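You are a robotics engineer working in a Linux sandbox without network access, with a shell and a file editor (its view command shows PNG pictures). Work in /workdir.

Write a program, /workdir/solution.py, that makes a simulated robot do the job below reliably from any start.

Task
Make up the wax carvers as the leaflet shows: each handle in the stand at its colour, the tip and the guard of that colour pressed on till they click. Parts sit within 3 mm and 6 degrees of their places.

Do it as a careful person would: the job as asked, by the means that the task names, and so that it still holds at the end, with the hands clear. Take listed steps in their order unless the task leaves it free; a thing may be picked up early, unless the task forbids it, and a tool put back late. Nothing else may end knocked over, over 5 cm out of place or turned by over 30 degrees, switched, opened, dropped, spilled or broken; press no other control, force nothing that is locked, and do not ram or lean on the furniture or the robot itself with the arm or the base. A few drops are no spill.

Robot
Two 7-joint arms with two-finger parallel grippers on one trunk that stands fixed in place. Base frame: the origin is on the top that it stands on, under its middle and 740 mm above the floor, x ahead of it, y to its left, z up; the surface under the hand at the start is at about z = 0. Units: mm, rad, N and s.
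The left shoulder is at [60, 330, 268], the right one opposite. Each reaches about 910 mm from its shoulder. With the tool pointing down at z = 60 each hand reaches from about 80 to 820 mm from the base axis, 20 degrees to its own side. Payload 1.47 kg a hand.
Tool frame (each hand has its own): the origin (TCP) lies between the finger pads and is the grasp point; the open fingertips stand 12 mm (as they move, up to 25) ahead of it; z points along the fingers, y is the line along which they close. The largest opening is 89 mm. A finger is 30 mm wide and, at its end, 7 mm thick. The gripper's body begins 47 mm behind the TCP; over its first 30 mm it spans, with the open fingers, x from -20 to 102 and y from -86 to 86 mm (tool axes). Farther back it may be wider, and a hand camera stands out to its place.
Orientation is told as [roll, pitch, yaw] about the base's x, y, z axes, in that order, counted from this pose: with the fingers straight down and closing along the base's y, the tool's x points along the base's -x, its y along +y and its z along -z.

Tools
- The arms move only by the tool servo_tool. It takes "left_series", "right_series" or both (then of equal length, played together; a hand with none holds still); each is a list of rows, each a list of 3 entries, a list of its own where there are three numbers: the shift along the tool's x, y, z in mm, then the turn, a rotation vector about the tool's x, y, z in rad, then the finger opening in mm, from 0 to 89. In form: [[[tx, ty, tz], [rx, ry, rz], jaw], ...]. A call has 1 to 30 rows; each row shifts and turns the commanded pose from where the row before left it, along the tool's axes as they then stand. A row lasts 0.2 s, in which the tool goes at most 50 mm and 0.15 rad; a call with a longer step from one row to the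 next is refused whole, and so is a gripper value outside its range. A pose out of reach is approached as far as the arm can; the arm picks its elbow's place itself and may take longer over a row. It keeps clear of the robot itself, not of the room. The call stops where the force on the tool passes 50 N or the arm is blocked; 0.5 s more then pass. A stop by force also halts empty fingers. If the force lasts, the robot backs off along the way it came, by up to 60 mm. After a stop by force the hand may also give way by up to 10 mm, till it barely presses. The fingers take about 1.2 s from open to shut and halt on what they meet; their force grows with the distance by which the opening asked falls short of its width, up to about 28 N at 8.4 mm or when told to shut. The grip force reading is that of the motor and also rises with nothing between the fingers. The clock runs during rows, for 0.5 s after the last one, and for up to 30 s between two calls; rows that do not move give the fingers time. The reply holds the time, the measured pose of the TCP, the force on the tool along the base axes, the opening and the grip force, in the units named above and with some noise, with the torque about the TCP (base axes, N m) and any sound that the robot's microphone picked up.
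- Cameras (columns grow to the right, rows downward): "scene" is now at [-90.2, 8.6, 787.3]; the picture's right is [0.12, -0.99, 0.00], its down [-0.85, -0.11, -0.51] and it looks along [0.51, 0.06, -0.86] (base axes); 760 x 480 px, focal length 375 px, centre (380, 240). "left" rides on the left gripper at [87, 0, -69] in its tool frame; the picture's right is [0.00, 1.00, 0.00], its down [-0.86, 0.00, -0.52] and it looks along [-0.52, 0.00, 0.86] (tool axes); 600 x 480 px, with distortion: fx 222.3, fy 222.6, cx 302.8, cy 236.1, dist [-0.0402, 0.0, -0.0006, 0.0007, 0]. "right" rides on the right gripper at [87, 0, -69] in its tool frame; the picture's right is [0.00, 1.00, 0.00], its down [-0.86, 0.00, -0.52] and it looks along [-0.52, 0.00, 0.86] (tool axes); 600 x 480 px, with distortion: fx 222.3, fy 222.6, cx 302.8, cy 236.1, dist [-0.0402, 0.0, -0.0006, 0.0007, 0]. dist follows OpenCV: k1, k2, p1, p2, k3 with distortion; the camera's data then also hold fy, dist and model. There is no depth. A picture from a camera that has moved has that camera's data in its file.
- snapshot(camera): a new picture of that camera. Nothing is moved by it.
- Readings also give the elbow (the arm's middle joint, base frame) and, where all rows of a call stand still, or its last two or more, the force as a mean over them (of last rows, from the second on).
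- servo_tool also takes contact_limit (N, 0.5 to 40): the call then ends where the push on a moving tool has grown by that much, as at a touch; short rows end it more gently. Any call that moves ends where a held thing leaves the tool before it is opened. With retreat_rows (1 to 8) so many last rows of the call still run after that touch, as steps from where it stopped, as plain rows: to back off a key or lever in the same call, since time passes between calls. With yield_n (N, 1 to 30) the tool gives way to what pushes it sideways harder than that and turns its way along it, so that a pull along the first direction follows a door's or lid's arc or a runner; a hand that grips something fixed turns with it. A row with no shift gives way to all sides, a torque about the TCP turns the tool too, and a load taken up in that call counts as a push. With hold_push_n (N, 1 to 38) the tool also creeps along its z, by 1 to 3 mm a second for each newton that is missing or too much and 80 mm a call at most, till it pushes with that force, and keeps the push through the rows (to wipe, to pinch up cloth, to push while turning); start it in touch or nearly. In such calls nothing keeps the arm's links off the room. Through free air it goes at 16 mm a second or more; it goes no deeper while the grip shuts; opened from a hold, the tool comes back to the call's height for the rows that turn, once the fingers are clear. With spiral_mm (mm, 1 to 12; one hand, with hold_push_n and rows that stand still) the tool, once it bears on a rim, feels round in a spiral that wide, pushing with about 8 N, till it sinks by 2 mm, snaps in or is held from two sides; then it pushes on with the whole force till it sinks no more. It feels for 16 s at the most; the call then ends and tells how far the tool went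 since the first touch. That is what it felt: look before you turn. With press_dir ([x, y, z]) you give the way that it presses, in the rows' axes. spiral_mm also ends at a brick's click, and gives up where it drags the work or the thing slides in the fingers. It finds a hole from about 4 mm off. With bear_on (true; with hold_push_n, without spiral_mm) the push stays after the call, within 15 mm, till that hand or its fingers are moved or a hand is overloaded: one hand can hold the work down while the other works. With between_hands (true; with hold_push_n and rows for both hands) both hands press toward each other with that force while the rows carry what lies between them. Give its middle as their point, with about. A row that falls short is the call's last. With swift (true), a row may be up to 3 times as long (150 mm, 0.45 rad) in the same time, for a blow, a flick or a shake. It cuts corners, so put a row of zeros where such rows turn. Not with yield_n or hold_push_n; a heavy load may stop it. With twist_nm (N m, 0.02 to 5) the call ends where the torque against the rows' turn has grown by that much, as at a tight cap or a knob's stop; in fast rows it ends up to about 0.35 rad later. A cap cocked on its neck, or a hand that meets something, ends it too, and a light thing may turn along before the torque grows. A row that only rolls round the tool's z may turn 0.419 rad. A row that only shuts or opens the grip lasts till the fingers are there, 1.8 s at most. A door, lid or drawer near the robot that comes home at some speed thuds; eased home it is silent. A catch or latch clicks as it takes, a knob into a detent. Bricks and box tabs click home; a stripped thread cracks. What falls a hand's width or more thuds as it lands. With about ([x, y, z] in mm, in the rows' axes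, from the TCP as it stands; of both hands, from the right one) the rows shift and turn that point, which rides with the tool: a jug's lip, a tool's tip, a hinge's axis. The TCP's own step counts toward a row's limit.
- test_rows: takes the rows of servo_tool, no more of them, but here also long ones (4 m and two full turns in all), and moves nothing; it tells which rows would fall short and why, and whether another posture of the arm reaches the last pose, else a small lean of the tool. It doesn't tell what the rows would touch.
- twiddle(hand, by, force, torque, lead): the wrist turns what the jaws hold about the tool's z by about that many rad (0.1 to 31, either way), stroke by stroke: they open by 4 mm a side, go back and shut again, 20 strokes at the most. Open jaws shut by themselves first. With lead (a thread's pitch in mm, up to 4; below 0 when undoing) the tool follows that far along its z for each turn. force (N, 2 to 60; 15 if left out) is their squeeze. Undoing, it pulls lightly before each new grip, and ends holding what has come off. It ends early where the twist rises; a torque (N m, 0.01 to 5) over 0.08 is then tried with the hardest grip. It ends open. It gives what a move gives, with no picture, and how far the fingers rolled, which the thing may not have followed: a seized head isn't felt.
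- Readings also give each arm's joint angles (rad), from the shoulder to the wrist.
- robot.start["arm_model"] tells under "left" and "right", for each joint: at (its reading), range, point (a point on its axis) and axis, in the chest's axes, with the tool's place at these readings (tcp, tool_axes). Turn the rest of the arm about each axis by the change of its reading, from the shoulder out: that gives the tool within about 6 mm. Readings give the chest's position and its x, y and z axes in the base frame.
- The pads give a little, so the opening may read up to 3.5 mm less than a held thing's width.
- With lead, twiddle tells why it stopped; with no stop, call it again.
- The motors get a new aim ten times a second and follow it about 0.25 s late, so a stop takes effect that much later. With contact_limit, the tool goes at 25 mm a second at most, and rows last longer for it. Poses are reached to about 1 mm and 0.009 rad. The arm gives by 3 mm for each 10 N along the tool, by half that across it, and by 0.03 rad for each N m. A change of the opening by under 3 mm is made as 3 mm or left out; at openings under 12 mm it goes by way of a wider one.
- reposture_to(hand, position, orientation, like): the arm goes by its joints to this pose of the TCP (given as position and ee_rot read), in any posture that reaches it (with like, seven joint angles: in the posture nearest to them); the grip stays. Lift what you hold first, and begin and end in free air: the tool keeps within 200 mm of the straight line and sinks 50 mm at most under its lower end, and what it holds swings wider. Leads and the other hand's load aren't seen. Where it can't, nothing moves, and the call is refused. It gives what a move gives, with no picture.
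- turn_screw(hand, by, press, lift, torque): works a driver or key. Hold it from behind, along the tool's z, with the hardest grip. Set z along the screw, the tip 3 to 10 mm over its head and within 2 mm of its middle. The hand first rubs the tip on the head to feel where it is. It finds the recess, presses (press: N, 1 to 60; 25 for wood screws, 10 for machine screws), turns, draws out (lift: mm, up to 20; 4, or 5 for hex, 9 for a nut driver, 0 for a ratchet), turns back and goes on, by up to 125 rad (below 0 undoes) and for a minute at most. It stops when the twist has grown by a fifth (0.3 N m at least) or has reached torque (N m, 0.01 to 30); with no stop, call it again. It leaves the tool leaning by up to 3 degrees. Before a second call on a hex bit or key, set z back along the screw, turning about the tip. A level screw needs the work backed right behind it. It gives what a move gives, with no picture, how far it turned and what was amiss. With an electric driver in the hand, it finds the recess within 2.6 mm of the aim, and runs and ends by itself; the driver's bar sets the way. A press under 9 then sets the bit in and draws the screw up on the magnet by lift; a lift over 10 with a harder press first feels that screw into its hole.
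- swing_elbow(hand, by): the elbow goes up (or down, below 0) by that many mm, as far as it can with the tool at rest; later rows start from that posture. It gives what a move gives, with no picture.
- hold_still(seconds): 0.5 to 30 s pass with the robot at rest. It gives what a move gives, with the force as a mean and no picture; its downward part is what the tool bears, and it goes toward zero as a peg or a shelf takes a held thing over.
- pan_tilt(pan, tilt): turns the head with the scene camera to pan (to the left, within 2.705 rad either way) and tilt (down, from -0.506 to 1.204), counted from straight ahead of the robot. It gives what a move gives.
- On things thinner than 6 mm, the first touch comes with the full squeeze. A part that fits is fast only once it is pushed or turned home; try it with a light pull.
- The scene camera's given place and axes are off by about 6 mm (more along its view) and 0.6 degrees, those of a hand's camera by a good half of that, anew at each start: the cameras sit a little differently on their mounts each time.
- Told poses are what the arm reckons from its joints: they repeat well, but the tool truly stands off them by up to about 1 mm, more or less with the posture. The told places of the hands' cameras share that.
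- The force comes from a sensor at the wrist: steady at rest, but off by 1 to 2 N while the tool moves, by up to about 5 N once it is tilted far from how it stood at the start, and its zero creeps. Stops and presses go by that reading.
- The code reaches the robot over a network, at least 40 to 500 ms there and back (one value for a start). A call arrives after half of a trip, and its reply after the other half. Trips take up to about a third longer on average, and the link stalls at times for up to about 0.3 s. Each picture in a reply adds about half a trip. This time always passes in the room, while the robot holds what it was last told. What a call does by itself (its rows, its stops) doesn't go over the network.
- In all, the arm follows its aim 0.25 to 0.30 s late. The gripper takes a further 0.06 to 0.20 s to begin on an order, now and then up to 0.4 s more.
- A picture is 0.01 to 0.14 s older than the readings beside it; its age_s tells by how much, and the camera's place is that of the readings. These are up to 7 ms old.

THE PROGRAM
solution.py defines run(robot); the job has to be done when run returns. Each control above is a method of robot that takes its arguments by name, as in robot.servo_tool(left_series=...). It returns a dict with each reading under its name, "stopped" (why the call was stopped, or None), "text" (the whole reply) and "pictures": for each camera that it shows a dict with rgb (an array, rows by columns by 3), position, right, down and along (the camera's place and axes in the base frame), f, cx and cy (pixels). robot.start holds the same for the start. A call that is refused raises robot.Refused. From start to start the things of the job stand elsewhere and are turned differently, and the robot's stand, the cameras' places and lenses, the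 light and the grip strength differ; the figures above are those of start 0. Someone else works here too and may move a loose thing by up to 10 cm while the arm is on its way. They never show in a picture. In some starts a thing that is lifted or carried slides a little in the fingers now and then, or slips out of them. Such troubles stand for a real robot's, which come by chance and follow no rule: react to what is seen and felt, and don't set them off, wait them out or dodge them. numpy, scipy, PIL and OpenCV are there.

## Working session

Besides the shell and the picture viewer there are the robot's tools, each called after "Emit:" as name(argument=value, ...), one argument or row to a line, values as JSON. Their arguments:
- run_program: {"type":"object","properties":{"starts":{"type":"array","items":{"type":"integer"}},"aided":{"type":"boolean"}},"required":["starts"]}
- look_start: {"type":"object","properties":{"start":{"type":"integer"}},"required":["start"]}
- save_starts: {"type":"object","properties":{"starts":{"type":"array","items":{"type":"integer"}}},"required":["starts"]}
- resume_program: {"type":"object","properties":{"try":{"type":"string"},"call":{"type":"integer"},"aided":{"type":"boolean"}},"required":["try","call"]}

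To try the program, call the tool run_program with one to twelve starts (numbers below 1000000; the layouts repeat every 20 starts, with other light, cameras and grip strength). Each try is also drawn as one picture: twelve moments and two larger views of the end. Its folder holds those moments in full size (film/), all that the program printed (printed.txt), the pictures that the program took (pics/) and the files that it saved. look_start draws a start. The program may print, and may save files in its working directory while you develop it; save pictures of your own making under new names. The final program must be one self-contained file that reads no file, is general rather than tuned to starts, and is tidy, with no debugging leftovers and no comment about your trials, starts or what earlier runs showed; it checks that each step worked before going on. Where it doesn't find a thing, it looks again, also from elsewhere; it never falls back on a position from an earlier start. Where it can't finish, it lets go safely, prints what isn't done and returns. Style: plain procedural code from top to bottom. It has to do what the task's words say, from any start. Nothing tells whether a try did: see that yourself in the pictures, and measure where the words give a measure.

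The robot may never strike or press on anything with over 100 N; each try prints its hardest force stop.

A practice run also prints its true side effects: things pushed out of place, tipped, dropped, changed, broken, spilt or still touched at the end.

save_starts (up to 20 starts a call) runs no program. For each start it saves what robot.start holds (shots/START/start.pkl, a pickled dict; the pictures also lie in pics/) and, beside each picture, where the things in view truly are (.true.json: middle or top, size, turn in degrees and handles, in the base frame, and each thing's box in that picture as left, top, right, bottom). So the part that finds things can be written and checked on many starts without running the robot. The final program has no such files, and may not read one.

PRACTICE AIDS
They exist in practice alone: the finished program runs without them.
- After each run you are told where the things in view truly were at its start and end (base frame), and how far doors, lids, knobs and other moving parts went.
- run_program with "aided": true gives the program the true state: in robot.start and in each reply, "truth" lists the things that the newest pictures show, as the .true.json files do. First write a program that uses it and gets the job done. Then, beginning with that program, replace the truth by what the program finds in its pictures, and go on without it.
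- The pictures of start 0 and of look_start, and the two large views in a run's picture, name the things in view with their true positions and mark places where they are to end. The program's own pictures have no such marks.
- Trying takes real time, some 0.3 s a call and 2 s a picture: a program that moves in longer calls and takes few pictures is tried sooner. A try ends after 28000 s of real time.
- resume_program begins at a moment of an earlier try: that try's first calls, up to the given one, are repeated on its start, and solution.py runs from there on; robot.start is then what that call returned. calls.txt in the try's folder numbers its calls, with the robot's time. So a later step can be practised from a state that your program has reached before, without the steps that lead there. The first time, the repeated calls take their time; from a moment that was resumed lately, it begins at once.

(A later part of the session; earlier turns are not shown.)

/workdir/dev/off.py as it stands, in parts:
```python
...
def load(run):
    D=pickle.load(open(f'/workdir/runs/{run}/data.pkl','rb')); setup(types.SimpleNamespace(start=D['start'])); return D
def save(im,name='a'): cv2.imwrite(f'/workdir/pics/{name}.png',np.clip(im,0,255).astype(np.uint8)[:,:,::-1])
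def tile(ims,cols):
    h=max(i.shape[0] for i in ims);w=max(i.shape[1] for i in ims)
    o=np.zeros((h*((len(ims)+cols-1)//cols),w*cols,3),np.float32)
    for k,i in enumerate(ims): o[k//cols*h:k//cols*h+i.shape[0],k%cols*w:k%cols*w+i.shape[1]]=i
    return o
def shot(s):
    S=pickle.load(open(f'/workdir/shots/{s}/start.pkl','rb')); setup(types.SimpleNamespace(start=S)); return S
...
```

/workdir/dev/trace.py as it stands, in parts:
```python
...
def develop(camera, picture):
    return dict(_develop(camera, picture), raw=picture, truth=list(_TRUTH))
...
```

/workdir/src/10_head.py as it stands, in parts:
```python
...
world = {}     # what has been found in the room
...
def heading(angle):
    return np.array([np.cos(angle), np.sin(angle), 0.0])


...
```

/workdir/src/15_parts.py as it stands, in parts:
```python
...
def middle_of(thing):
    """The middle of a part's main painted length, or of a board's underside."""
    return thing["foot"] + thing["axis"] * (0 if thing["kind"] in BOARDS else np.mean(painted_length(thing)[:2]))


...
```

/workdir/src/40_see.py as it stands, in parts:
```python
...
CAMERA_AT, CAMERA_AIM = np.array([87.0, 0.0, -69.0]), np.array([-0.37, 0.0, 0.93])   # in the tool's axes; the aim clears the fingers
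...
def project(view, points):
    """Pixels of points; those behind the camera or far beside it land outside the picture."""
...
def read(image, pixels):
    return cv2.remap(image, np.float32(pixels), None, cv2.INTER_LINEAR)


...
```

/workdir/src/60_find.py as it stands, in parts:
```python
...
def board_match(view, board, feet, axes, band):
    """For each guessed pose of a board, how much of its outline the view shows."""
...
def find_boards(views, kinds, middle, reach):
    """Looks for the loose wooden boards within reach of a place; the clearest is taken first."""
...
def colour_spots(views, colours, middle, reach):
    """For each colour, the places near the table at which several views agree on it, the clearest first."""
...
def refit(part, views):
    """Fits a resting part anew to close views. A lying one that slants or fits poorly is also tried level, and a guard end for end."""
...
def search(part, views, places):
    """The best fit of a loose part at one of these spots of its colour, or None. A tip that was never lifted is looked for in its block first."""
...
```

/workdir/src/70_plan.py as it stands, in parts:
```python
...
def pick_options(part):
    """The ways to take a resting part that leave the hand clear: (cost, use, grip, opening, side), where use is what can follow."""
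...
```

View /workdir/pics/a.png

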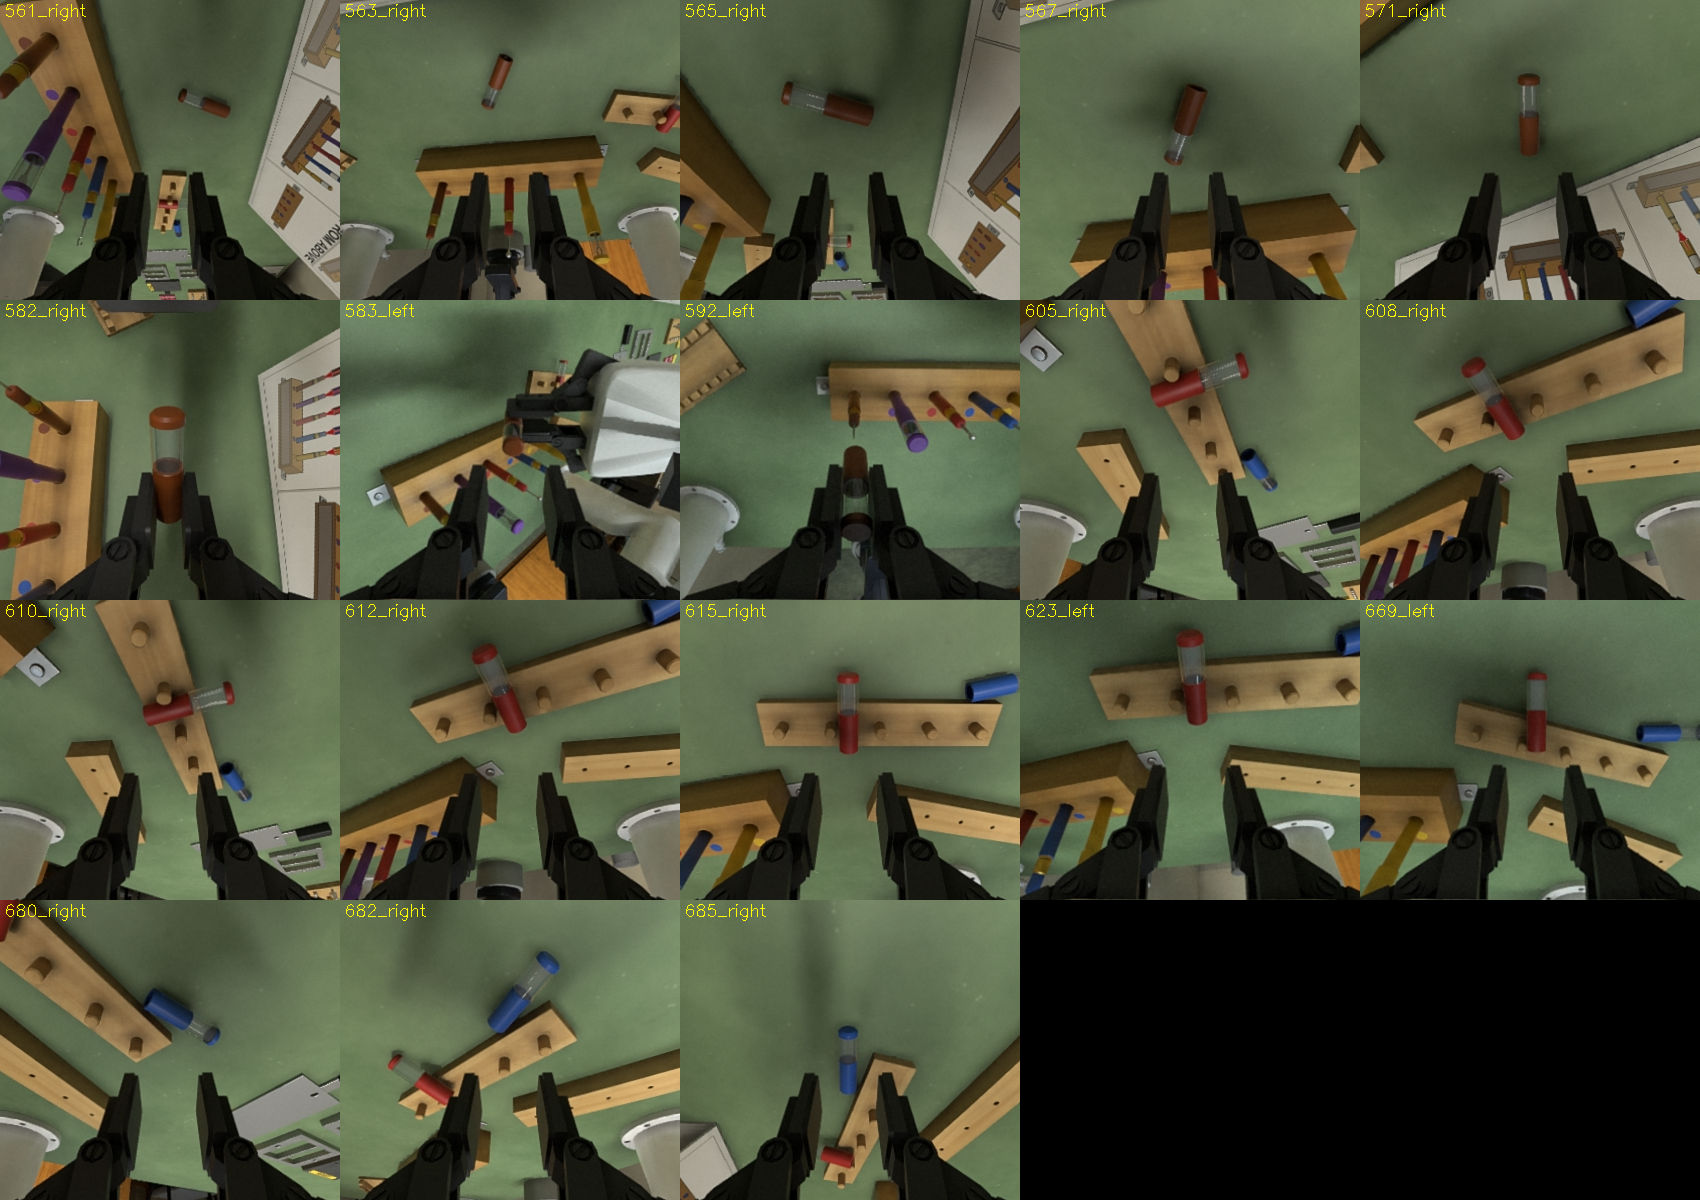

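```bash
cd /workdir && python3 - <<'EOF'
import cv2,glob,numpy as np,json
names=['610_right','612_right','615_right','623_left','625_left','628_left','642_right','644_right','646_right','648_right','651_right','663_left','665_left','669_left','739_right','741_right','744_right']
ims=[]
for n in names:
    im=cv2.imread(f'runs/034_start123/pics/{n}.png'); im=cv2.resize(im[110:290,200:400],None,fx=1.7,fy=1.7,interpolation=cv2.INTER_CUBIC)[:300,:340]
    cv2.putText(im,n,(4,16),0,0.55,(0,255,255),1); ims.append(im)
c=5; r=(len(ims)+c-1)//c
o=np.zeros((r*300,c*340,3),np.uint8)
for k,i in enumerate(ims): o[k//c*300:k//c*300+300,k%c*340:k%c*340+340]=i
cv2.imwrite('pics/a.png',o); print(o.shape)
EOF
cat src/70_plan.py; cat src/15_parts.py
```

```text
(1200, 1700, 3)


# ---------------------------------------------------------------- choosing grips
# A grip is a part's foot and axis in the tool's axes.

SEAT = {"handle": 10.0, "tip": 96.0, "guard": 93.0}       # height of a part's foot when it is home
RIM = {"handle": STAND_TOP, "tip": 107.0, "guard": 150.0}  # height of the top of what takes it
WIDTH = {"handle": 13.0, "tip": 10.0, "guard": 16.0}
OPENINGS = {"handle": (30, 22), "tip": (28, 19), "guard": (32, 26, 22)}
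HOVER = 70.0


def grip_at(pitch, along, depth, shift=0.0):
    """The part's point this far along it lies at (shift, 0, depth). At a pitch of 0 degrees the hand is end on, over its top."""
    axis = np.array([np.sin(np.radians(pitch)), 0, -np.cos(np.radians(pitch))])
    return np.array([shift, 0, depth]) - along * axis, axis


def end_grips(kind):
    """Grips with which a part can be set in, each with its cost. A leaning hand reaches nearer to its arm's foot."""
    if kind == "tip":
        return [(0, grip_at(0, 18, 19.5)), (1.2, grip_at(25, 19.5, 20, -9)), (1.2, grip_at(-25, 19.5, 20, 9)), (3, grip_at(0, 23.5, 19.5)),
                (3.5, grip_at(36, 19.5, 20, -10)), (4.5, grip_at(47, 19.5, 20.5, -10)),
                (4, grip_at(-14, 20.5, 22, -7)), (5, grip_at(-18, 22, 22, -7)), (6.5, grip_at(-22, 23.3, 22, -7.5)), (9, grip_at(-26, 24.6, 22, -8))]
    along = {"handle": 87, "guard": 56}[kind]
    return [(0, grip_at(0, along, 0))] + [(cost, grip_at(pitch, along - 6, 7)) for cost, pitch in ((1.2, 25), (1.2, -25), (3.5, 45))]


def side_grips(kind, alongs):
    """Grips across a lying part, each with its cost; the fingertips pass its axis as far as what it lies on allows."""
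    grips = []
    for rank, along in enumerate(alongs):
        for extra, below in enumerate({"handle": (10, 5), "tip": (4,), "guard": (6.5, 4.5)}[kind]):
            for tilt in (0, 20, -20, 35, -35) if along > SHAPES[kind][0][1] or kind != "tip" else (0,):
                rise, level = abs(np.sin(np.radians(tilt))), np.cos(np.radians(tilt))
                inset = min(9, below / 2 / rise) if tilt else 15
                depth = 25 - (below - inset * rise) / level
                grips += [(0.3 * rank + 0.8 * extra + abs(tilt) / 20, grip_at(side * (90 - tilt), along, depth, side * np.sign(tilt) * (15 - inset)))
                          for side in (1, -1)]
    return grips


def is_end_on(grip):
    return grip[1][2] < -0.62


def pose_for(grip, foot, axis, toward):
    """The tool pose that has a part there in this grip; the hand, or end on its camera, is on the side named."""
    axes = frame(toward, axis) @ frame(X if is_end_on(grip) else -Z, grip[1]).T
    return foot - axes @ grip[0], axes


def drawn_back(pose, distance=HOVER):
    return pose[0] - distance * pose[1][:, 2], pose[1]


def raised(pose, rise):
    return pose[0] + rise * Z, pose[1]


def hole_of(hand, part):
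    return arms[hand]["holes"][world["hole"][part["colour"]]] * [1, 1, 0]


def plan_setting(hand, part, grip):
    """The heading of the hand's camera with which it can set a part in, or None."""
    hole, kind = hole_of(hand, part), part["kind"]
    rest = bulk(OTHER[hand], PARKED)
    neighbours = np.vstack([NO_BALLS] + [part_balls(other) for other in resting_parts() if other["colour"] != part["colour"]])
    for angle in np.radians([0, 20, -20, 45, -45, 70, -70, 95, -95, 180, 135, -135]):
        poses = [pose_for(grip, hole + z * Z, Z, heading(angle)) for z in (RIM[kind] + 60, SEAT[kind])]
        balls = placed(np.vstack([PALM, finger_balls(OPENINGS[kind][0])]), *poses[1])
        if min(gap_to_solids(balls, solids()), gap_to_balls(balls, neighbours)) > 4 and plan_posture(hand, poses, 30, rest) is not None:
            return heading(angle)
    return None


def plan_takings(giver, part, grip):
    """The ways, best first, in which the other hand can take a held part end on: its grip, opening and pose in the giver's axes."""
    holding = np.vstack([PALM, finger_balls(WIDTH[part["kind"]] + 2)])
    jaw, ways = OPENINGS[part["kind"]][0], []
    for cost, end_grip in end_grips(part["kind"]):
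        found = []
        for extra, toward in ((0, Y), (0, -Y), (0.4, Z), (0.5, -Z)):
            pose = pose_for(end_grip, *grip, toward)
            if gap_to_balls(placed(finger_balls(jaw), *pose), holding) > 0.5 and gap_to_balls(placed(PALM, *pose), holding) > 12:
                found.append((cost + extra, end_grip, jaw, pose))
        if found and plan_setting(OTHER[giver], part, end_grip) is not None:
            ways += found
    return [way[1:] for way in sorted(ways, key=lambda way: way[0])]


def plan_meeting(giver, part, grip):
    """Where the giver holds a part out, as low as there is room: both arms' postures and the taker's grip, opening and side. Else None."""
    taker, middle = OTHER[giver], grip[0] + 45 * grip[1]
    takings, load = plan_takings(giver, part, grip), part_balls(dict(part, foot=grip[0], axis=grip[1]))
    onward = -np.pi / 2 if giver == "left" else np.pi / 2
    places = [(x, y, z) for z in (150, 200, 250, 300) for x, y in ((340, 0), (270, 0), (400, 0), (330, 130), (330, -130))]
    for end_grip, jaw, (position, axes) in takings[:6]:
        both = np.vstack([PALM, finger_balls(jaw), load, placed(np.vstack([PALM, finger_balls(jaw)]), position, axes)])
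        for place, swing in [(place, swing) for swing in (0, 0.5, -0.5) for place in places]:
            turned = frame(heading(onward + swing), -Z) @ frame(Z - axes[:, 2], Z + axes[:, 2]).T
            giving = (place - turned @ middle, turned)
            taking = (giving[0] + turned @ position, turned @ axes)
            if thing_gap(placed(both, *giving), part) < 25:
                continue
            hands = np.vstack([placed(PALM, *taking), placed(PALM, *drawn_back(taking))])
            angles = plan_posture(giver, [giving, drawn_back(giving, 50)], jaw, hands, 10)
            waiting = None if angles is None else plan_posture(taker, [drawn_back(taking), taking], jaw, bulk(giver, angles), 10)
            if waiting is not None:
                return angles, waiting, end_grip, jaw, taking[1][:, 0]
    return None


def surroundings(part):
    """What a resting part lies on, the solids beside it and the balls of the parts near it."""
    under = specks(middle_of(part) - (WIDTH[part["kind"]] / 2 + 2.5) * Z)
    beds = [solid for solid in solids() if gap_to_solids(under, [solid]) < 0 or solid is world["solids"]["table"]]
    beside = [solid for solid in solids() if gap_to_solids(under, [solid]) >= 0 and solid is not world["solids"]["table"]]
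    near = [part_balls(other) for other in resting_parts(part) if np.linalg.norm(other["foot"] - part["foot"]) < 260]
    return beds, beside, np.vstack([NO_BALLS] + near)


def pick_options(part):
    """The ways to take a resting part that leave the hand clear: (cost, use, grip, opening, side), where use is what can follow."""
    kind, axis = part["kind"], part["axis"]
    if axis[2] > 0.8:
        ways = [(cost, "set", grip, jaw, heading(angle)) for cost, grip in end_grips(kind) for jaw in OPENINGS[kind][:2]
                for angle in np.arange(0, 2 * np.pi, np.pi / 12)]
    else:
        low, high = {"handle": ((43, 30, 18), (58, 72)), "tip": ((1,), (18,)), "guard": ((12, 7, 2), (22, 32, 44, 56))}[kind]
        ways = [(cost + extra, use, grip, jaw, Z) for use, extra, alongs in (("pass", 0, low), ("move", 8, high))
                for cost, grip in side_grips(kind, alongs) for jaw in OPENINGS[kind]]
        if kind == "guard":
            for shift, side, lean, depth in product((0, 9, -9, 13, -13), (1, -1), (0, 0.15, -0.15, 0.4, -0.4, 0.8, -0.8), (13, 15.5)):
                by_ends = (np.array([shift, -31.5 * side, depth]), side * Y)
                ways.append((7 + abs(shift) / 9 + abs(lean) * 3 + depth / 4, "move", by_ends, 75, turn(lean * axis) @ Z))
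    beds, beside, near = surroundings(part)
    options = []
    for cost, use, grip, jaw, toward in ways:
        pose = pose_for(grip, part["foot"], axis, toward)
        shut = 63 if jaw > 63 else WIDTH[kind]
        fingers, palm = placed(np.vstack([finger_balls(jaw), finger_balls(shut)]), *pose), placed(PALM, *pose)
        if gap_to_solids(fingers, beds) < 0.3:
            continue
        gap = min(min(gap_to_solids(balls, beside), gap_to_balls(balls, near)) - margin for balls, margin in ((fingers, 0), (palm, 6)))
        if gap > -0.5:
            play = (jaw - shut) / 2
            options.append((cost + 5 / (gap + 1.5) + 4 / play + (9 if gap < 0.8 else 0), use, grip, jaw, toward))
    return options


def grip_cost(part):
    """How awkward it is to take a resting part, the arms' reach aside."""
    return min([option[0] for option in pick_options(part)] + [30])


def plan_pick(part):
    """The best way to take a resting part so that the job can go on from there: (cost, hand, use, grip, opening, side), or None."""
    options = []
    for cost, use, grip, jaw, toward in pick_options(part):
        position, axes = pose_for(grip, part["foot"], part["axis"], toward)
        for hand in HANDS:
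            reach = np.linalg.norm((position - arms[hand]["points"][0])[:2])
            twist = np.arccos(np.clip(unit(axes[:, 0] * [1, 1, 0]) @ heading(outward(hand, position)), -1, 1))
            doubt = sum(1.5 + 3 * np.allclose(axis, grip[1]) for used, axis in part["failed"] if used == hand)
            options.append((cost + doubt + abs(reach - 350) / 400 + 0.1 * twist ** 2, hand, use, grip, jaw, toward))
    goes_on, reached = {}, {}
    for option in sorted(options, key=lambda option: option[0]):
        _, hand, use, grip, jaw, toward = option
        pose, key = pose_for(grip, part["foot"], part["axis"], toward), (hand, *grip[0], *grip[1])
        if not goes_on.get(key, True) or not reached.get((*key, *toward), True):
            continue
        reached[(*key, *toward)] = plan_posture(hand, [drawn_back(pose), pose], jaw, bulk(OTHER[hand], PARKED), 10) is not None
        if reached[(*key, *toward)]:
            goes_on[key] = use == "move" or {"set": plan_setting, "pass": plan_meeting}[use](hand, part, grip) is not None
            if goes_on[key]:
                return option
    return None


def rolls(part):
    """Ways to roll a lying part with the end of the shut fingers set on its top: (the part as rolled, [(cost, first pose, last pose), ...])."""
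    for side, far in product((1, -1), (25, 18, 13, 9, 6, 4.5, 3)):
        away, strokes = side * unit(np.cross(Z, part["axis"])), []
        for lean, tilt, flip in product((0, 0.13, 0.26, 0.4), (0, 0.45, -0.45, 0.8, -0.8), (1, -1)):
            face, normal = (turn(lean * np.cross(Z, away)) @ direction for direction in (away, Z))
            axes = frame(flip * face, -normal) @ turn(tilt * X)
            touching = np.array([flip * (far + 0.5 - 15), 7 * np.sign(tilt), 25])
            first = middle_of(part) + WIDTH[part["kind"]] / 2 * normal - axes @ touching
            strokes.append((4 * lean + 2 * abs(tilt) - 0.3 * flip, (first, axes), (first + far * (away + face), axes)))
        yield dict(part, foot=part["foot"] + far * away), strokes


def pushes(part):
    """Ways to push a lying part by its end with the shut fingers, about along its axis; told like the rolls."""
    radius, length, shut = WIDTH[part["kind"]] / 2, SHAPES[part["kind"]][-1][1], finger_balls(0)
    for side, swerve in product((1, -1), (0, 0.2, -0.2, 0.4, -0.4)):
        end, away = part["foot"] + length * part["axis"] * (side < 0), turn(swerve * Z) @ unit(side * part["axis"] * [1, 1, 0])
        starts = []
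        for quarter, ahead, aside in product(range(4), (0, -0.4, 0.4, -0.75), (0, 0.25, -0.25, 0.5, -0.5)):
            axes = turn(ahead * np.cross(Z, away) + aside * away) @ frame(turn(quarter * np.pi / 2 * Z) @ away, -Z)
            balls = placed(shut, -25 * axes[:, 2], axes)
            drop = (balls[:, 3] - balls[:, 2]).max()
            front = (balls[:, :3] @ away + balls[:, 3])[balls[:, 2] - balls[:, 3] + drop < 2 * radius].max()
            for off in np.array([0, 1, -1]) * (10 if quarter % 2 else 5) if drop < radius - 1.5 or aside == 0 else ():
                first = end - (front + 4) * away + off * np.cross(Z, away) + (drop + 2 - radius) * Z - 25 * axes[:, 2]
                starts.append((2 * abs(ahead) + 3 * abs(aside) + 3 * abs(swerve) + 0.3 * (quarter % 2 == 0) + 0.5 * (off != 0), (first, axes)))
        for far in (100, 65, 35):
            yield (dict(part, foot=part["foot"] + far * away),
                   [(cost + far / 50, first, (first[0] + (far + 4) * away, first[1])) for cost, first in starts])


def plan_nudge(part, worth):
    """A stroke of the shut fingers after which a lying part is easier to take, with a grip that costs less than worth.

    Returns (hand, whether it is a roll, first pose, last pose, the part as moved), or None.
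    """
    beds, beside, near = surroundings(part)
    body, shut, feet = part_balls(part), finger_balls(0), np.vstack([CAMERA_POST] + [bulk(hand, PARKED)[:3] for hand in HANDS])

    def gap(balls):
        return np.minimum(gap_to_solids(balls, beside), gap_to_balls(balls, near))

    def crowding(balls):
        gaps = [gap_to_solids(balls, [solid]) for solid in beside] + [gap_to_balls(balls, near), gap_to_balls(balls, feet) / 2]
        return (1 / (np.array(gaps) - slack + 10).clip(2) ** 2).sum()

    def is_free(moved):
        return gap(np.linspace(body, part_balls(moved), 9)).min() > slack - 2

    def risk(first, last, margin):
        passed = np.pad(np.vstack([first[0] + 20 * Z, beads(first[0], last[0], 8)[:, :3]]), ((0, 0), (0, 1)))[:, None]
        fingers, palm = (placed(shape, 0, first[1]) + passed for shape in (shut, PALM))
        if gap_to_solids(fingers, beds).min() < 1 or gap(fingers).min() < slack + 0.8 or gap(palm).min() < slack + 5:
            return np.inf
        return 3 * max(margin - gap_to_solids(fingers, fixed).min(), 0)
    slack, options = min(gap(body), 0), []
    fixed = [solid for solid in beside if any(solid is fixture for fixture in fixtures())]
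    for rolling, moves in ((True, rolls(part)), (False, pushes(part))):
        for moved, strokes in moves:
            gain = 1 - crowding(part_balls(moved)) / crowding(body)
            if gain > 0.05 and is_free(moved):
                strokes = [(cost + risk(first, last, 0 if rolling else 4), first, last) for cost, first, last in strokes]
                strokes = [stroke for stroke in strokes if stroke[0] < np.inf]
                grip = grip_cost(moved) if strokes else worth
                options += [(cost + grip / 2 - 10 * gain, rolling, first, last, moved) for cost, first, last in strokes if grip < worth]
    for option in sorted(options, key=lambda option: option[0])[:150]:
        first, last = option[2:4]
        for hand in sorted(HANDS, key=lambda hand: abs(np.linalg.norm(first[0] - arms[hand]["points"][0]) - 420)):
            if plan_posture(hand, [raised(first, 50), first, last], 0, bulk(OTHER[hand], PARKED), 10) is not None:
                return hand, *option[1:]
    return None


# ---------------------------------------------------------------- the parts

COLOURS = ("red", "brown", "yellow", "blue", "purple")
# Each part as round lengths (from, to, radius, look), counted along its axis from its foot.
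SHAPES = {"handle": ((0, 85, 6.5, "paint"), (85, 97, 5.0, "brass")),
          "tip": ((0, 11, 1.5, "steel"), (11, 25, 5.0, "paint"), (25, 43, 1.1, "steel"), (43, 54, 4.0, "blade")),
          "guard": ((0, 34, 8.0, "paint"), (34, 58, 8.0, "clear"), (58, 63, 8.0, "paint"))}
ROUNDING = {"handle": 2.0, "tip": 1.5, "guard": 1.0}   # radius of the edges at the ends of the paint
BOARDS = {"tip block": (200, 40, 20), "guard board": (200, 40, 12), "handle rest": (190, 70, 7)}   # length, width, height
STAND_TOP, HOLE_PITCH, DOT_OFFSET = 44.0, 48.0, 18.0
LEAFLET_WIDTH, LEAFLET_HEIGHT, LEAFLET_LEAN = 420.0, 270.0, np.radians(24)


def part_balls(part):
    rods = []
    for low, high, radius, _ in SHAPES[part["kind"]]:
        inset = 0.6 * min(radius, (high - low) / 2)
        rods.append(beads(part["foot"] + (low + inset) * part["axis"], part["foot"] + (high - inset) * part["axis"], radius, max(radius, 4)))
    return np.vstack(rods)


def painted_length(part):
    return next(length[:3] for length in SHAPES[part["kind"]] if length[3] == "paint")


def middle_of(thing):
    """The middle of a part's main painted length, or of a board's underside."""
    return thing["foot"] + thing["axis"] * (0 if thing["kind"] in BOARDS else np.mean(painted_length(thing)[:2]))


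def board_solids(board):
    """A board with its ribs or pegs; a board's axis lies along its length."""
    angle, aside = np.arctan2(board["axis"][1], board["axis"][0]), np.cross(Z, board["axis"])
    solids = [block(board["foot"], angle, *BOARDS[board["kind"]])]
    if board["kind"] == "handle rest":
        solids += [block(board["foot"] + side * aside, angle, 190, 8, 22) for side in (-25, 25)]
    if board["kind"] == "guard board":
        solids += [block(board["foot"] + along * board["axis"], angle, 9, 9, 28) for along in range(-80, 81, 40)]
    return solids


def solids():
    return list(world["solids"].values()) + [solid for board in world["boards"].values() for solid in board_solids(board)]


def resting_parts(but=None):
    """The parts whose places are known and that no hand holds."""
    skipped = but and (but["kind"], but["colour"])
    return [part for key, part in world["parts"].items() if key != skipped and "foot" in part and "hand" not in part]
```

View /workdir/pics/a.png

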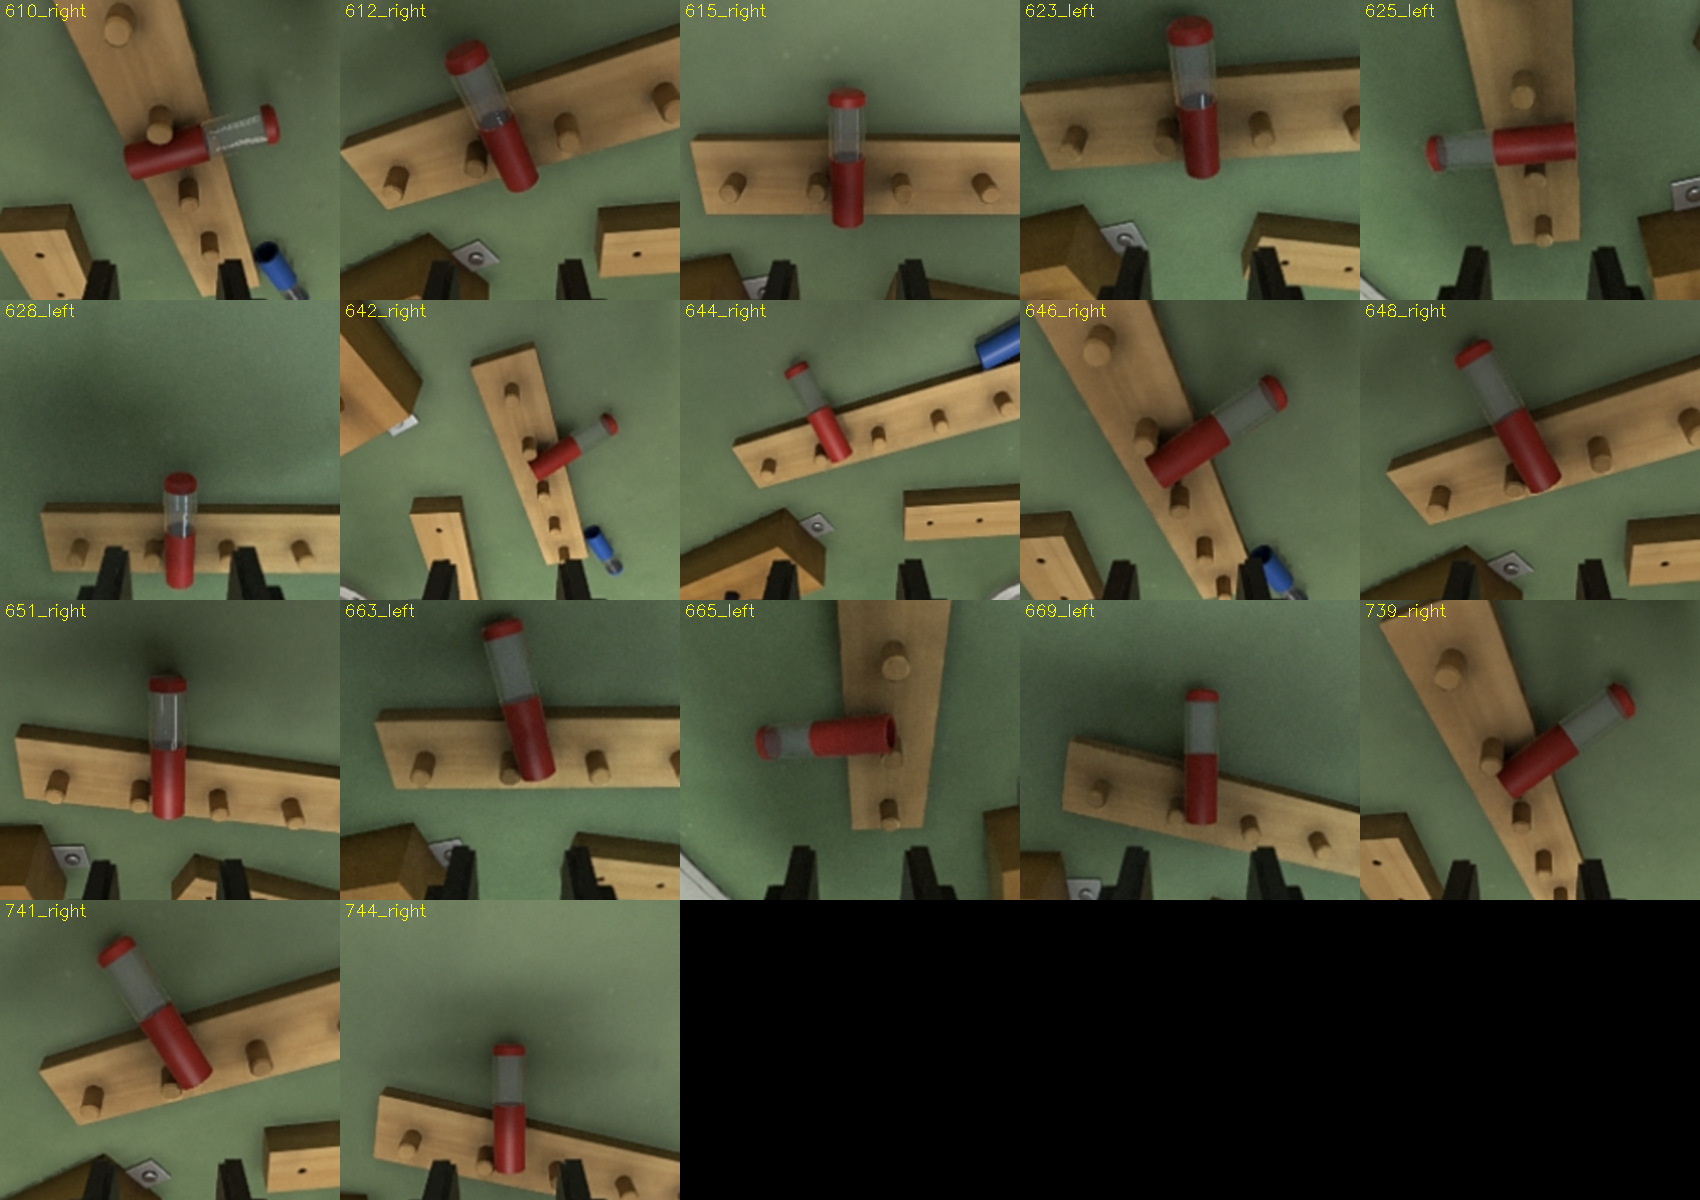

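```bash
cd /workdir && cat dev/aid.py | head -40; cat runs/034_start123/pics/615_right.json; cat src/40_see.py | head -70; sed -n 1,101p src/10_head.py
```

```text
import pickle
def setup(robot):
    link.clear(); arms.clear(); world.clear()
    link.update(robot=robot, reply=robot.start, clicked=False)
    if 'arm_model' not in robot.start: robot.start['arm_model']=pickle.load(open('/workdir/shots/1/start.pkl','rb'))['arm_model']
    world.update(parts={}, boards={}, solids={"table": np.array([[0, 0, 1, 0.0]])}, casts={}, mounts={})
    for h in HANDS:
        read_arm_model(h); arms[h].update(aim=measured_pose(h), jaw=89.0)
NAMES=dict(ball='red',needle='brown',loop='yellow',hook='blue',spoon='purple')
def truth(cam='scene'):
    return link['robot'].snapshot(camera=cam)['truth']
def brief(r=None):
    r=r or link['reply']
    print('   |', ' | '.join(l for l in r['text'].split('\n') if not any(k in l for k in('joint','elbow','chest','head pan','ee_rot'))))
def leaflet_solid(front, angle):
    n=heading(angle); s=heading(angle+np.pi/2); lean=np.radians(25)
    face=-n*np.cos(lean)+Z*np.sin(lean)
    return np.array([[*face, face@front],[*s,s@front+210],[*-s,-s@front+210],[0,0,1,267],[*n,n@front+195]])
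def camera_pose(camera_position, axes):
    return np.asarray(camera_position,float)-axes@np.array([87,0,-69.]), axes
def tool_axes(yaw, lean=0.0):
    """yaw: heading of the camera's side; lean: the camera's side is lowered (fingers swing to the camera's side when below 0)"""
    return frame(heading(yaw), -Z) @ turn(lean*Y)
{"position": [441.9, -270.1, 179.2], "right": [-0.2008, -0.9797, -0.0001], "down": [-0.8391, 0.172, 0.516], "along": [-0.5055, 0.1038, -0.8566], "f": 222.3, "cx": 302.8, "cy": 236.1, "fy": 222.6, "dist": [-0.0402, 0.0, -0.0006, 0.0007, 0], "model": "radial", "age_s": 0.05}

# ---------------------------------------------------------------- pictures

TABLE_TINT = np.array([-0.15, 0.0, -0.34])   # log of the table's colour against its green
CAMERA_AT, CAMERA_AIM = np.array([87.0, 0.0, -69.0]), np.array([-0.37, 0.0, 0.93])   # in the tool's axes; the aim clears the fingers
# Hue in linear light (degrees), how far from it still counts, and the least saturation. Light off the wood warms yellow to amber.
LOOKS = {"red": (1, 6.5, 0.3), "brown": (13, 6, 0.33), "wood": (26.5, 7, 0.33), "yellow": (37, 5.5, 0.66), "amber": (31, 6, 0.79),
         "brass": (34, 9, 0.66), "table": (100, 42, 0.13), "blue": (222, 22, 0.27), "purple": (290, 42, 0.25)}


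def look_maps(rgb):
    """For each look a picture that tells, from 0 to 255, how well each pixel has it."""
    hues = cv2.cvtColor((rgb / 255) ** 2.2 * 255, cv2.COLOR_RGB2HSV)[..., 0]
    saturation, lit, maps = 1 - rgb.min(2) / rgb.max(2), np.clip(rgb.max(2) / 10 - 1.2, 0, 1), {}
    for look, (hue, spread, least) in LOOKS.items():
        off = ((hues - hue + 180) % 360 - 180) / spread
        maps[look] = np.uint8(0.5 + 255 * lit * np.clip(2.5 - 2 * np.abs(off), 0, 1) * np.clip((saturation - least) / 0.12 + 0.5, 0, 1))
    return dict(maps, yellow=np.maximum(maps["yellow"], maps["amber"]))


def develop(camera, picture):
    """A picture with its colours balanced on the table and its camera's place corrected."""
    rgb = cv2.GaussianBlur(picture["rgb"].astype(np.float32), (0, 0), 0.6) + 1
    tint = np.log(rgb[::4, ::4] / rgb[::4, ::4, 1:2]).reshape(-1, 3)
    table = (tint[:, 0] < 0) & (tint[:, 2] < -0.15) & (tint.sum(1) < -0.3) & (rgb[::4, ::4, 1].ravel() > 50)
    if table.mean() > 0.1:
        world["casts"].setdefault(camera, []).append(TABLE_TINT - np.median(tint[table], axis=0))
    rgb *= np.exp(np.median(world["casts"].get(camera, [np.zeros(3)]), axis=0))
    view = {"camera": camera, "rgb": rgb, "maps": look_maps(rgb), "lens": np.array(picture.get("dist", np.zeros(5)), float),
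            "matrix": np.array([[picture["f"], 0, picture["cx"]], [0, picture.get("fy", picture["f"]), picture["cy"]], [0, 0, 1]]),
            "told": (np.array(picture["position"], float),
                     Rotation.from_matrix(np.column_stack([picture[k] for k in ("right", "down", "along")])).as_matrix())}
    return remounted(view, world["mounts"].get(camera, np.zeros(6)))


def remounted(view, mount):
    """The view with its camera shifted and turned on its mount (in the camera's own axes)."""
    position, axes = view["told"]
    return dict(view, position=position + axes @ mount[:3], axes=axes @ turn(mount[3:]))


def snap(camera):
    return develop(camera, command("snapshot", camera=camera)["pictures"][camera])


def look_at(hand, place, distance, swing=0.0, lean=0.0, unlike=()):
    """A hand's picture of a place, from another side than the views named; or None.

    At no swing the camera is on the far side; with lean it looks more steeply down.
    """
    for change, further, slant in product((0, 0.4, -0.4, 0.9, -0.9, 1.5, -1.5, 2.2, -2.2, 3.1), (0, 50, 110), (lean, 0.0, -0.35)):
        axes = frame(heading(outward(hand, place) + swing + change), -Z) @ turn(slant * Y)
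        pose = (place - axes @ ((distance + further) * CAMERA_AIM + CAMERA_AT), axes)
        differs = all(unit(place - view["position"]) @ axes @ CAMERA_AIM < 0.94 for view in unlike)
        if differs and thing_gap(hand_balls(hand, pose)) > 22 and travel(hand, [pose]):
            return snap(hand)
    return None


def project(view, points):
    """Pixels of points; those behind the camera or far beside it land outside the picture."""
    local = (np.asarray(points, float) - view["position"]) @ view["axes"]
    depth = np.maximum(local[..., 2], np.hypot(local[..., 0], local[..., 1]) / 2.4 + 1e-6)
    x, y = local[..., 0] / depth, local[..., 1] / depth
    k1, k2, p1, p2, k3 = view["lens"]
    r2 = x * x + y * y
    gain = 1 + r2 * (k1 + r2 * (k2 + r2 * k3))
    bent = np.stack([x * gain + 2 * p1 * x * y + p2 * (r2 + 2 * x * x), y * gain + p1 * (r2 + 2 * y * y) + 2 * p2 * x * y], -1)
    return bent * np.diag(view["matrix"])[:2] + view["matrix"][:2, 2]
"""Makes up the wax carvers: handles into the stand, then the tips, then the guards.

Parts that lie are picked from above by one hand and passed to the other, which takes them end on.
Every part is set in with an upright hand, guided by the hand cameras and by touch.
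Lengths are in mm and places in the base frame, unless a name or a comment says otherwise.
"""
from itertools import chain, product

import cv2
import numpy as np
from scipy import ndimage
from scipy.optimize import least_squares, linear_sum_assignment
from scipy.spatial.transform import Rotation

HANDS = ("left", "right")
OTHER = {"left": "right", "right": "left"}
X, Y, Z = np.eye(3)
TOOL_DOWN = np.diag([-1.0, 1.0, -1.0])
NO_BALLS = np.zeros((0, 4))
DICE = np.random.default_rng(0)

link = {}      # the robot and its newest reply
arms = {}      # for each hand: its model, commanded pose, camera mount and load
world = {}     # what has been found in the room


# ---------------------------------------------------------------- geometry

def unit(v):
    v = np.asarray(v, float)
    return v / np.maximum(np.linalg.norm(v, axis=-1, keepdims=True), 1e-12)


def turn(rotvec):
    return Rotation.from_rotvec(rotvec).as_matrix()


def turn_between(a, b):
    """Rotation vector that takes the frame a to the frame b, in the base's axes."""
    return Rotation.from_matrix(b @ a.T).as_rotvec()


def heading(angle):
    return np.array([np.cos(angle), np.sin(angle), 0.0])


def frame(x, z):
    """Axes, as columns, with this z and with x as near to the given one as it can be."""
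    z = unit(z)
    x = unit(x - z * (x @ z))
    return np.column_stack([x, np.cross(z, x), z])


def across(axis):
    """Two directions square to an axis and to each other."""
    return frame(np.eye(3)[np.argmin(np.abs(axis))], axis).T[:2]


def beads(a, b, radius, step=None):
    """A rod from a to b as a row of balls [x, y, z, radius]."""
    a, b = np.asarray(a, float), np.asarray(b, float)
    count = int(np.ceil(np.linalg.norm(b - a) / (step or 0.8 * radius))) + 1
    return np.column_stack([np.linspace(a, b, count), np.full(count, radius)])


def placed(balls, position, axes):
    return np.column_stack([balls[:, :3] @ axes.T + position, balls[:, 3]])


def specks(points):
    """Each point as a set of one ball without size."""
    return np.insert(np.asarray(points, float), 3, 0, -1)[..., None, :]


def block(middle, angle, length, width, top):
    """An upright box as its faces [normal, offset]; its length lies along the heading."""
    normals = np.array([heading(angle), -heading(angle), heading(angle + np.pi / 2), -heading(angle + np.pi / 2), Z])
    reach = np.array([length / 2, length / 2, width / 2, width / 2, top])
    return np.column_stack([normals, normals[:, :2] @ np.asarray(middle)[:2] + reach])


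def gap_to_solids(balls, solids):
    """Least gap between balls (..., n, 4) and convex solids."""
    gap = np.full(balls.shape[:-2], 1e3)
    for faces in solids:
        outside = (balls[..., :3] @ faces[:, :3].T - faces[:, 3]).max(-1)
        gap = np.minimum(gap, (outside - balls[..., 3]).min(-1))
    return gap


def gap_to_balls(balls, others):
    """Least gap between balls (..., n, 4) and other balls (..., m, 4)."""
    if others.shape[-2] == 0:
        return np.full(balls.shape[:-2], 1e3)
    a, b = np.float32(balls[..., :3]), np.float32(others[..., :3])
    gaps = -2 * a @ np.swapaxes(b, -1, -2)
    gaps += (a * a).sum(-1)[..., :, None]
    gaps += (b * b).sum(-1)[..., None, :]
    np.sqrt(np.abs(gaps, out=gaps), out=gaps)
    gaps -= np.float32(others[..., None, :, 3])
    return (gaps.min(-1) - balls[..., 3]).min(-1)
```

```bash
cd /workdir && cat > dev/x14.py <<'EOF'
exec(open('/workdir/dev/off.py').read())
import json
shot(3)
def pic(n,run='034_start123'):
    j=json.load(open(f'/workdir/runs/{run}/pics/{n}.json')); j['rgb']=cv2.imread(f'/workdir/runs/{run}/pics/{n}.png')[:,:,::-1].copy()
    return develop(n.split('_')[1],j)
def tool(v):
    p,a=v['told']; R=np.array([[0,1,0],[-0.8566,0,-0.516],[-0.516,0,0.8566]]).T; A=a@R.T
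    return p-A@CAMERA_AT,A
for hov,close in (('615_right',('610_right','612_right')),('628_left',('623_left','625_left')),('651_right',('646_right','648_right')),('669_left',('663_left','665_left')),('744_right',('739_right','741_right'))):
    V=[pic(n) for n in close]; world['boards']={}
    find_boards(V,['guard board'],(360,-300),120); b=world['boards']['guard board']
    part=dict(kind='guard',colour='red'); world['parts']={('guard','red'):part}
    f=search(part,V,colour_spots(V,['red'],(370,-270),60)['red']); f=refit(f,V)
    p,A=tool(pic(hov)); tcp=p+70*A[:,2]; tip=tcp+25*A[:,2]
    pegs=b['foot']+np.outer(np.arange(-80,81,40),b['axis'])
    k=np.argmin(np.linalg.norm(pegs[:,:2]-middle_of(f)[:2],axis=1))
    print(hov,'board',b['foot'],b['axis'],round(b['match'],2),'guard',f['foot'],f['axis'],round(f['match'],2))
    print('    tip',tip,'z',A[:,2],'along',round((tip-f['foot'])@f['axis'],1),'peg along',round((pegs[k]+20*Z-f['foot'])@f['axis'],1),'peg in tool',A.T@(pegs[k]+28*Z-tcp))
    part.update(f)
    print('    ',[(round(o[0],1),o[1],o[2][0].round(1).tolist(),o[2][1].round(2).tolist(),o[3]) for o in sorted(pick_options(part),key=lambda o:o[0])[:3]])
EOF
python3 dev/x14.py
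```

```text
615_right board [ 355.03 -274.37    0.  ] [0.21 0.98 0.  ] 0.36 guard [ 342.58 -246.53   23.35] [ 0.97 -0.23  0.  ] 0.42
    tip [ 356.67 -252.61   15.2 ] z [-0.  0. -1.] along 15.1 peg along 17.8 peg in tool [  3.22 -18.34  12.2 ]
     [(np.float64(4.5), 'pass', [6.5, 0.0, 23.3], [0.94, 0.0, -0.34], 32), (np.float64(4.5), 'pass', [-6.5, 0.0, 23.3], [-0.94, 0.0, -0.34], 32), (np.float64(4.8), 'pass', [6.5, 0.0, 23.3], [0.94, 0.0, -0.34], 26)]
628_left board [ 357.5  -284.09    0.  ] [0.2  0.98 0.  ] 0.32 guard [ 346.16 -251.54   14.63] [ 0.98 -0.2   0.  ] 0.58
    tip [ 401.79 -261.33   15.05] z [-0.  0. -1.] along 56.5 peg along 17.7 peg in tool [-38.76  -8.73  12.17]
     [(np.float64(9.7), 'move', [-56.0, 0.0, 18.5], [1.0, 0.0, -0.0], 32), (np.float64(9.7), 'move', [56.0, 0.0, 18.5], [-1.0, 0.0, -0.0], 32), (np.float64(10.0), 'move', [-56.0, 0.0, 18.5], [1.0, 0.0, -0.0], 26)]
651_right board [ 356.13 -273.86    0.  ] [0.21 0.98 0.  ] 0.32 guard [ 357.57 -257.37   20.  ] [0.99 0.14 0.  ] 0.33
    tip [ 366.27 -254.46   20.17] z [-0.28  0.01 -0.96] along 9.0 peg along 10.2 peg in tool [ -4.5  -19.57  18.11]
     [(np.float64(9.5), 'move', [-44.0, 0.0, 18.5], [1.0, 0.0, -0.0], 32), (np.float64(9.5), 'move', [44.0, 0.0, 18.5], [-1.0, 0.0, -0.0], 32), (np.float64(9.6), 'move', [-56.0, 0.0, 18.5], [1.0, 0.0, -0.0], 32)]
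669_left board [ 354.66 -288.07    0.  ] [0.25 0.97 0.  ] 0.29 guard [ 364.18 -260.53   21.89] [ 0.93  0.01 -0.36] 0.6
    tip [ 380.88 -258.37   21.15] z [ 0.03  0.   -1.  ] along 15.9 peg along 1.4 peg in tool [-15.78  -9.08  17.69]
     [(np.float64(10.3), 'move', [-47.3, 0.0, 6.3], [0.94, 0.0, 0.34], 32), (np.float64(10.3), 'move', [47.3, 0.0, 6.3], [-0.94, 0.0, 0.34], 32), (np.float64(10.6), 'move', [-47.3, 0.0, 6.3], [0.94, 0.0, 0.34], 26)]
744_right board [ 352.88 -285.05    0.  ] [0.25 0.97 0.  ] 0.31 guard [ 366.39 -260.95   27.96] [ 0.96  0.   -0.29] 0.46
    tip [ 400.2  -263.35   14.74] z [ 0.05  0.   -1.  ] along 36.2 peg along -0.8 peg in tool [-36.4  -17.22  10.03]
     [(np.float64(3.9), 'pass', [-19.7, 0.0, 18.5], [0.94, 0.0, 0.34], 26), (np.float64(3.9), 'pass', [19.7, 0.0, 18.5], [-0.94, 0.0, 0.34], 26), (np.float64(3.9), 'pass', [-19.7, 0.0, 18.5], [0.94, 0.0, 0.34], 32)]
```

```bash
cd /workdir && cat > dev/x15.py <<'EOF'
exec(open('/workdir/dev/off.py').read())
import json,os
for s in range(20):
    j=json.load(open(glob.glob(f'/workdir/shots/{s}/pics/*scene*.true.json')[0]))
    j=j if isinstance(j,list) else j.get('things',j)
    if s==3: print(j)
    print(s,[(t['name'],t.get('centre'),t.get('size'),t.get('turn',t.get('yaw'))) for t in j if 'board' in t['name'] or 'block' in t['name'] or 'rest' in t['name']])
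EOF
python3 dev/x15.py | cut -c1-1800
```

```text
0 []
1 [('guard board', [317.0, -276.0, 14.0], [200.0, 40.0, 28.0], -117.0)]
2 []
[{'name': 'needle carver handle', 'centre': [324.0, 260.0, 23.0], 'size': [13.0, 13.0, 97.0], 'yaw': -61.0, 'tilt': 90, 'foot_top_z': [16.0, 29.0], 'box': [252, 225, 273, 259]}, {'name': 'spoon carver handle', 'centre': [271.0, 354.0, 23.0], 'size': [13.0, 13.0, 97.0], 'yaw': -61.0, 'tilt': 90, 'foot_top_z': [16.0, 29.0], 'box': [208, 246, 227, 282]}, {'name': 'ball carver handle', 'centre': [341.0, 229.0, 23.0], 'size': [13.0, 13.0, 97.0], 'yaw': -61.0, 'tilt': 90, 'foot_top_z': [16.0, 29.0], 'box': [266, 218, 287, 252]}, {'name': 'hook carver handle', 'centre': [288.0, 324.0, 23.0], 'size': [13.0, 13.0, 97.0], 'yaw': -61.0, 'tilt': 90, 'foot_top_z': [16.0, 29.0], 'box': [223, 239, 243, 274]}, {'name': 'loop carver handle', 'centre': [306.0, 292.0, 23.0], 'size': [13.0, 13.0, 97.0], 'yaw': -61.0, 'tilt': 90, 'foot_top_z': [16.0, 29.0], 'box': [238, 232, 258, 267]}, {'name': 'needle tip', 'centre': [231.0, -350.0, 36.0], 'size': [10.0, 10.0, 54.0], 'yaw': -116.0, 'tilt': 0, 'foot_top_z': [9.0, 63.0], 'box': [531, 265, 539, 274]}, {'name': 'tip guard', 'centre': [406.0, -167.0, 8.0], 'size': [16.0, 16.0, 63.0], 'yaw': 42.0, 'tilt': 90, 'foot_top_z': [0.0, 16.0], 'box': [431, 200, 453, 221]}, {'name': 'spoon tip', 'centre': [195.0, -422.0, 36.0], 'size': [10.0, 10.0, 54.0], 'yaw': -116.0, 'tilt': 0, 'foot_top_z': [9.0, 63.0], 'box': [567, 278, 579, 288]}, {'name': 'tip guard', 'centre': [411.0, -338.0, 8.0], 'size': [16.0, 16.0, 63.0], 'yaw': 61.0, 'tilt': 90, 'foot_top_z': [0.0, 16.0], 'box': [497, 199, 524, 215]}, {'name': 'ball tip', 'centre': [267.0, -278.0, 34.0], 'size': [10.0, 10.0, 50.0], 'yaw': -116.0, 'tilt': 0, 'foot_top_z': [9.0,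 59.0], 'box': [496, 249, 504, 260]}, {'name': 'tip guard', 'centre': [372.0, -269.0, 20.0], 'size': [16.0, 16.0, 63.0], 'yaw': -12.0
3 [('guard board', [355.0, -291.0, 14.0], [200.0, 40.0, 28.0], -103.0)]
4 [('guard board', [395.0, -285.0, 14.0], [200.0, 40.0, 28.0], -84.0)]
5 []
6 []
7 [('guard board', [385.0, -195.0, 14.0], [200.0, 40.0, 28.0], -88.0)]
8 [('handle rest', [277.0, 404.0, 11.0], [190.0, 70.0, 22.0], -102.0), ('guard board', [261.0, -140.0, 14.0], [200.0, 40.0, 28.0], -95.0)]
9 [('handle rest', [303.0, 208.0, 11.0], [190.0, 70.0, 22.0], -95.0)]
10 [('handle rest', [381.0, 356.0, 11.0], [190.0, 70.0, 22.0], -65.0)]
11 []
12 []
13 []
14 []
15 []
16 []
17 [('guard board', [392.0, -237.0, 14.0], [200.0, 40.0, 28.0], -84.0)]
18 [('handle rest', [300.0, 361.0, 11.0], [190.0, 70.0, 22.0], -87.0), ('guard board', [276.0, -267.0, 14.0], [200.0, 40.0, 28.0], -97.0)]
19 []
```

```bash
cd /workdir && cat > dev/x16.py <<'EOF'
exec(open('/workdir/dev/off.py').read())
import json
shot(3)
def pic(n,run='034_start123'):
    j=json.load(open(f'/workdir/runs/{run}/pics/{n}.json')); j['rgb']=cv2.imread(f'/workdir/runs/{run}/pics/{n}.png')[:,:,::-1].copy()
    return develop(n.split('_')[1],j)
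def draw(v,b,col,im):
    s=np.cross(Z,b['axis'])
    P=np.array([b['foot']+a*100*b['axis']+c*20*s+12*Z for a,c in((1,1),(1,-1),(-1,-1),(-1,1))])
    cv2.polylines(im,[project(v,P).round().astype(np.int32)],True,col,1)
    for a in range(-80,81,40): cv2.circle(im,tuple(project(v,b['foot']+a*b['axis']+28*Z).round().astype(int).tolist()),2,col,-1)
T=dict(kind='guard board',foot=np.array([355.,-291,0]),axis=heading(np.radians(-103)))
ims=[]
for close in (('610_right','612_right'),('623_left','625_left')):
    V=[pic(n) for n in close]; world['boards']={}
    find_boards(V,['guard board'],(360,-300),120); b=world['boards']['guard board']
    for v in V:
        im=v['rgb'].copy(); draw(v,T,(255,255,255),im); draw(v,b,(255,0,255),im); ims.append(im)
        ds=np.arange(-24,25,3)
        print([round(float(board_match(v,T,(T['foot']+d*T['axis'])[None],T['axis'][None],3)[0]),2) for d in ds])
save(tile(ims,2))
EOF
python3 dev/x16.py
```

```text
[0.24, 0.24, 0.24, 0.28, 0.32, 0.34, 0.24, 0.25, 0.24, 0.26, 0.26, 0.24, 0.25, 0.24, 0.26, 0.26, 0.24]
[0.33, 0.37, 0.48, 0.47, 0.37, 0.35, 0.33, 0.3, 0.31, 0.31, 0.3, 0.29, 0.26, 0.29, 0.28, 0.27, 0.26]
[0.19, 0.22, 0.22, 0.28, 0.3, 0.27, 0.28, 0.21, 0.22, 0.22, 0.19, 0.19, 0.18, 0.17, 0.16, 0.17, 0.16]
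[0.33, 0.35, 0.35, 0.33, 0.34, 0.37, 0.42, 0.39, 0.31, 0.29, 0.31, 0.32, 0.32, 0.27, 0.26, 0.28, 0.29]
```

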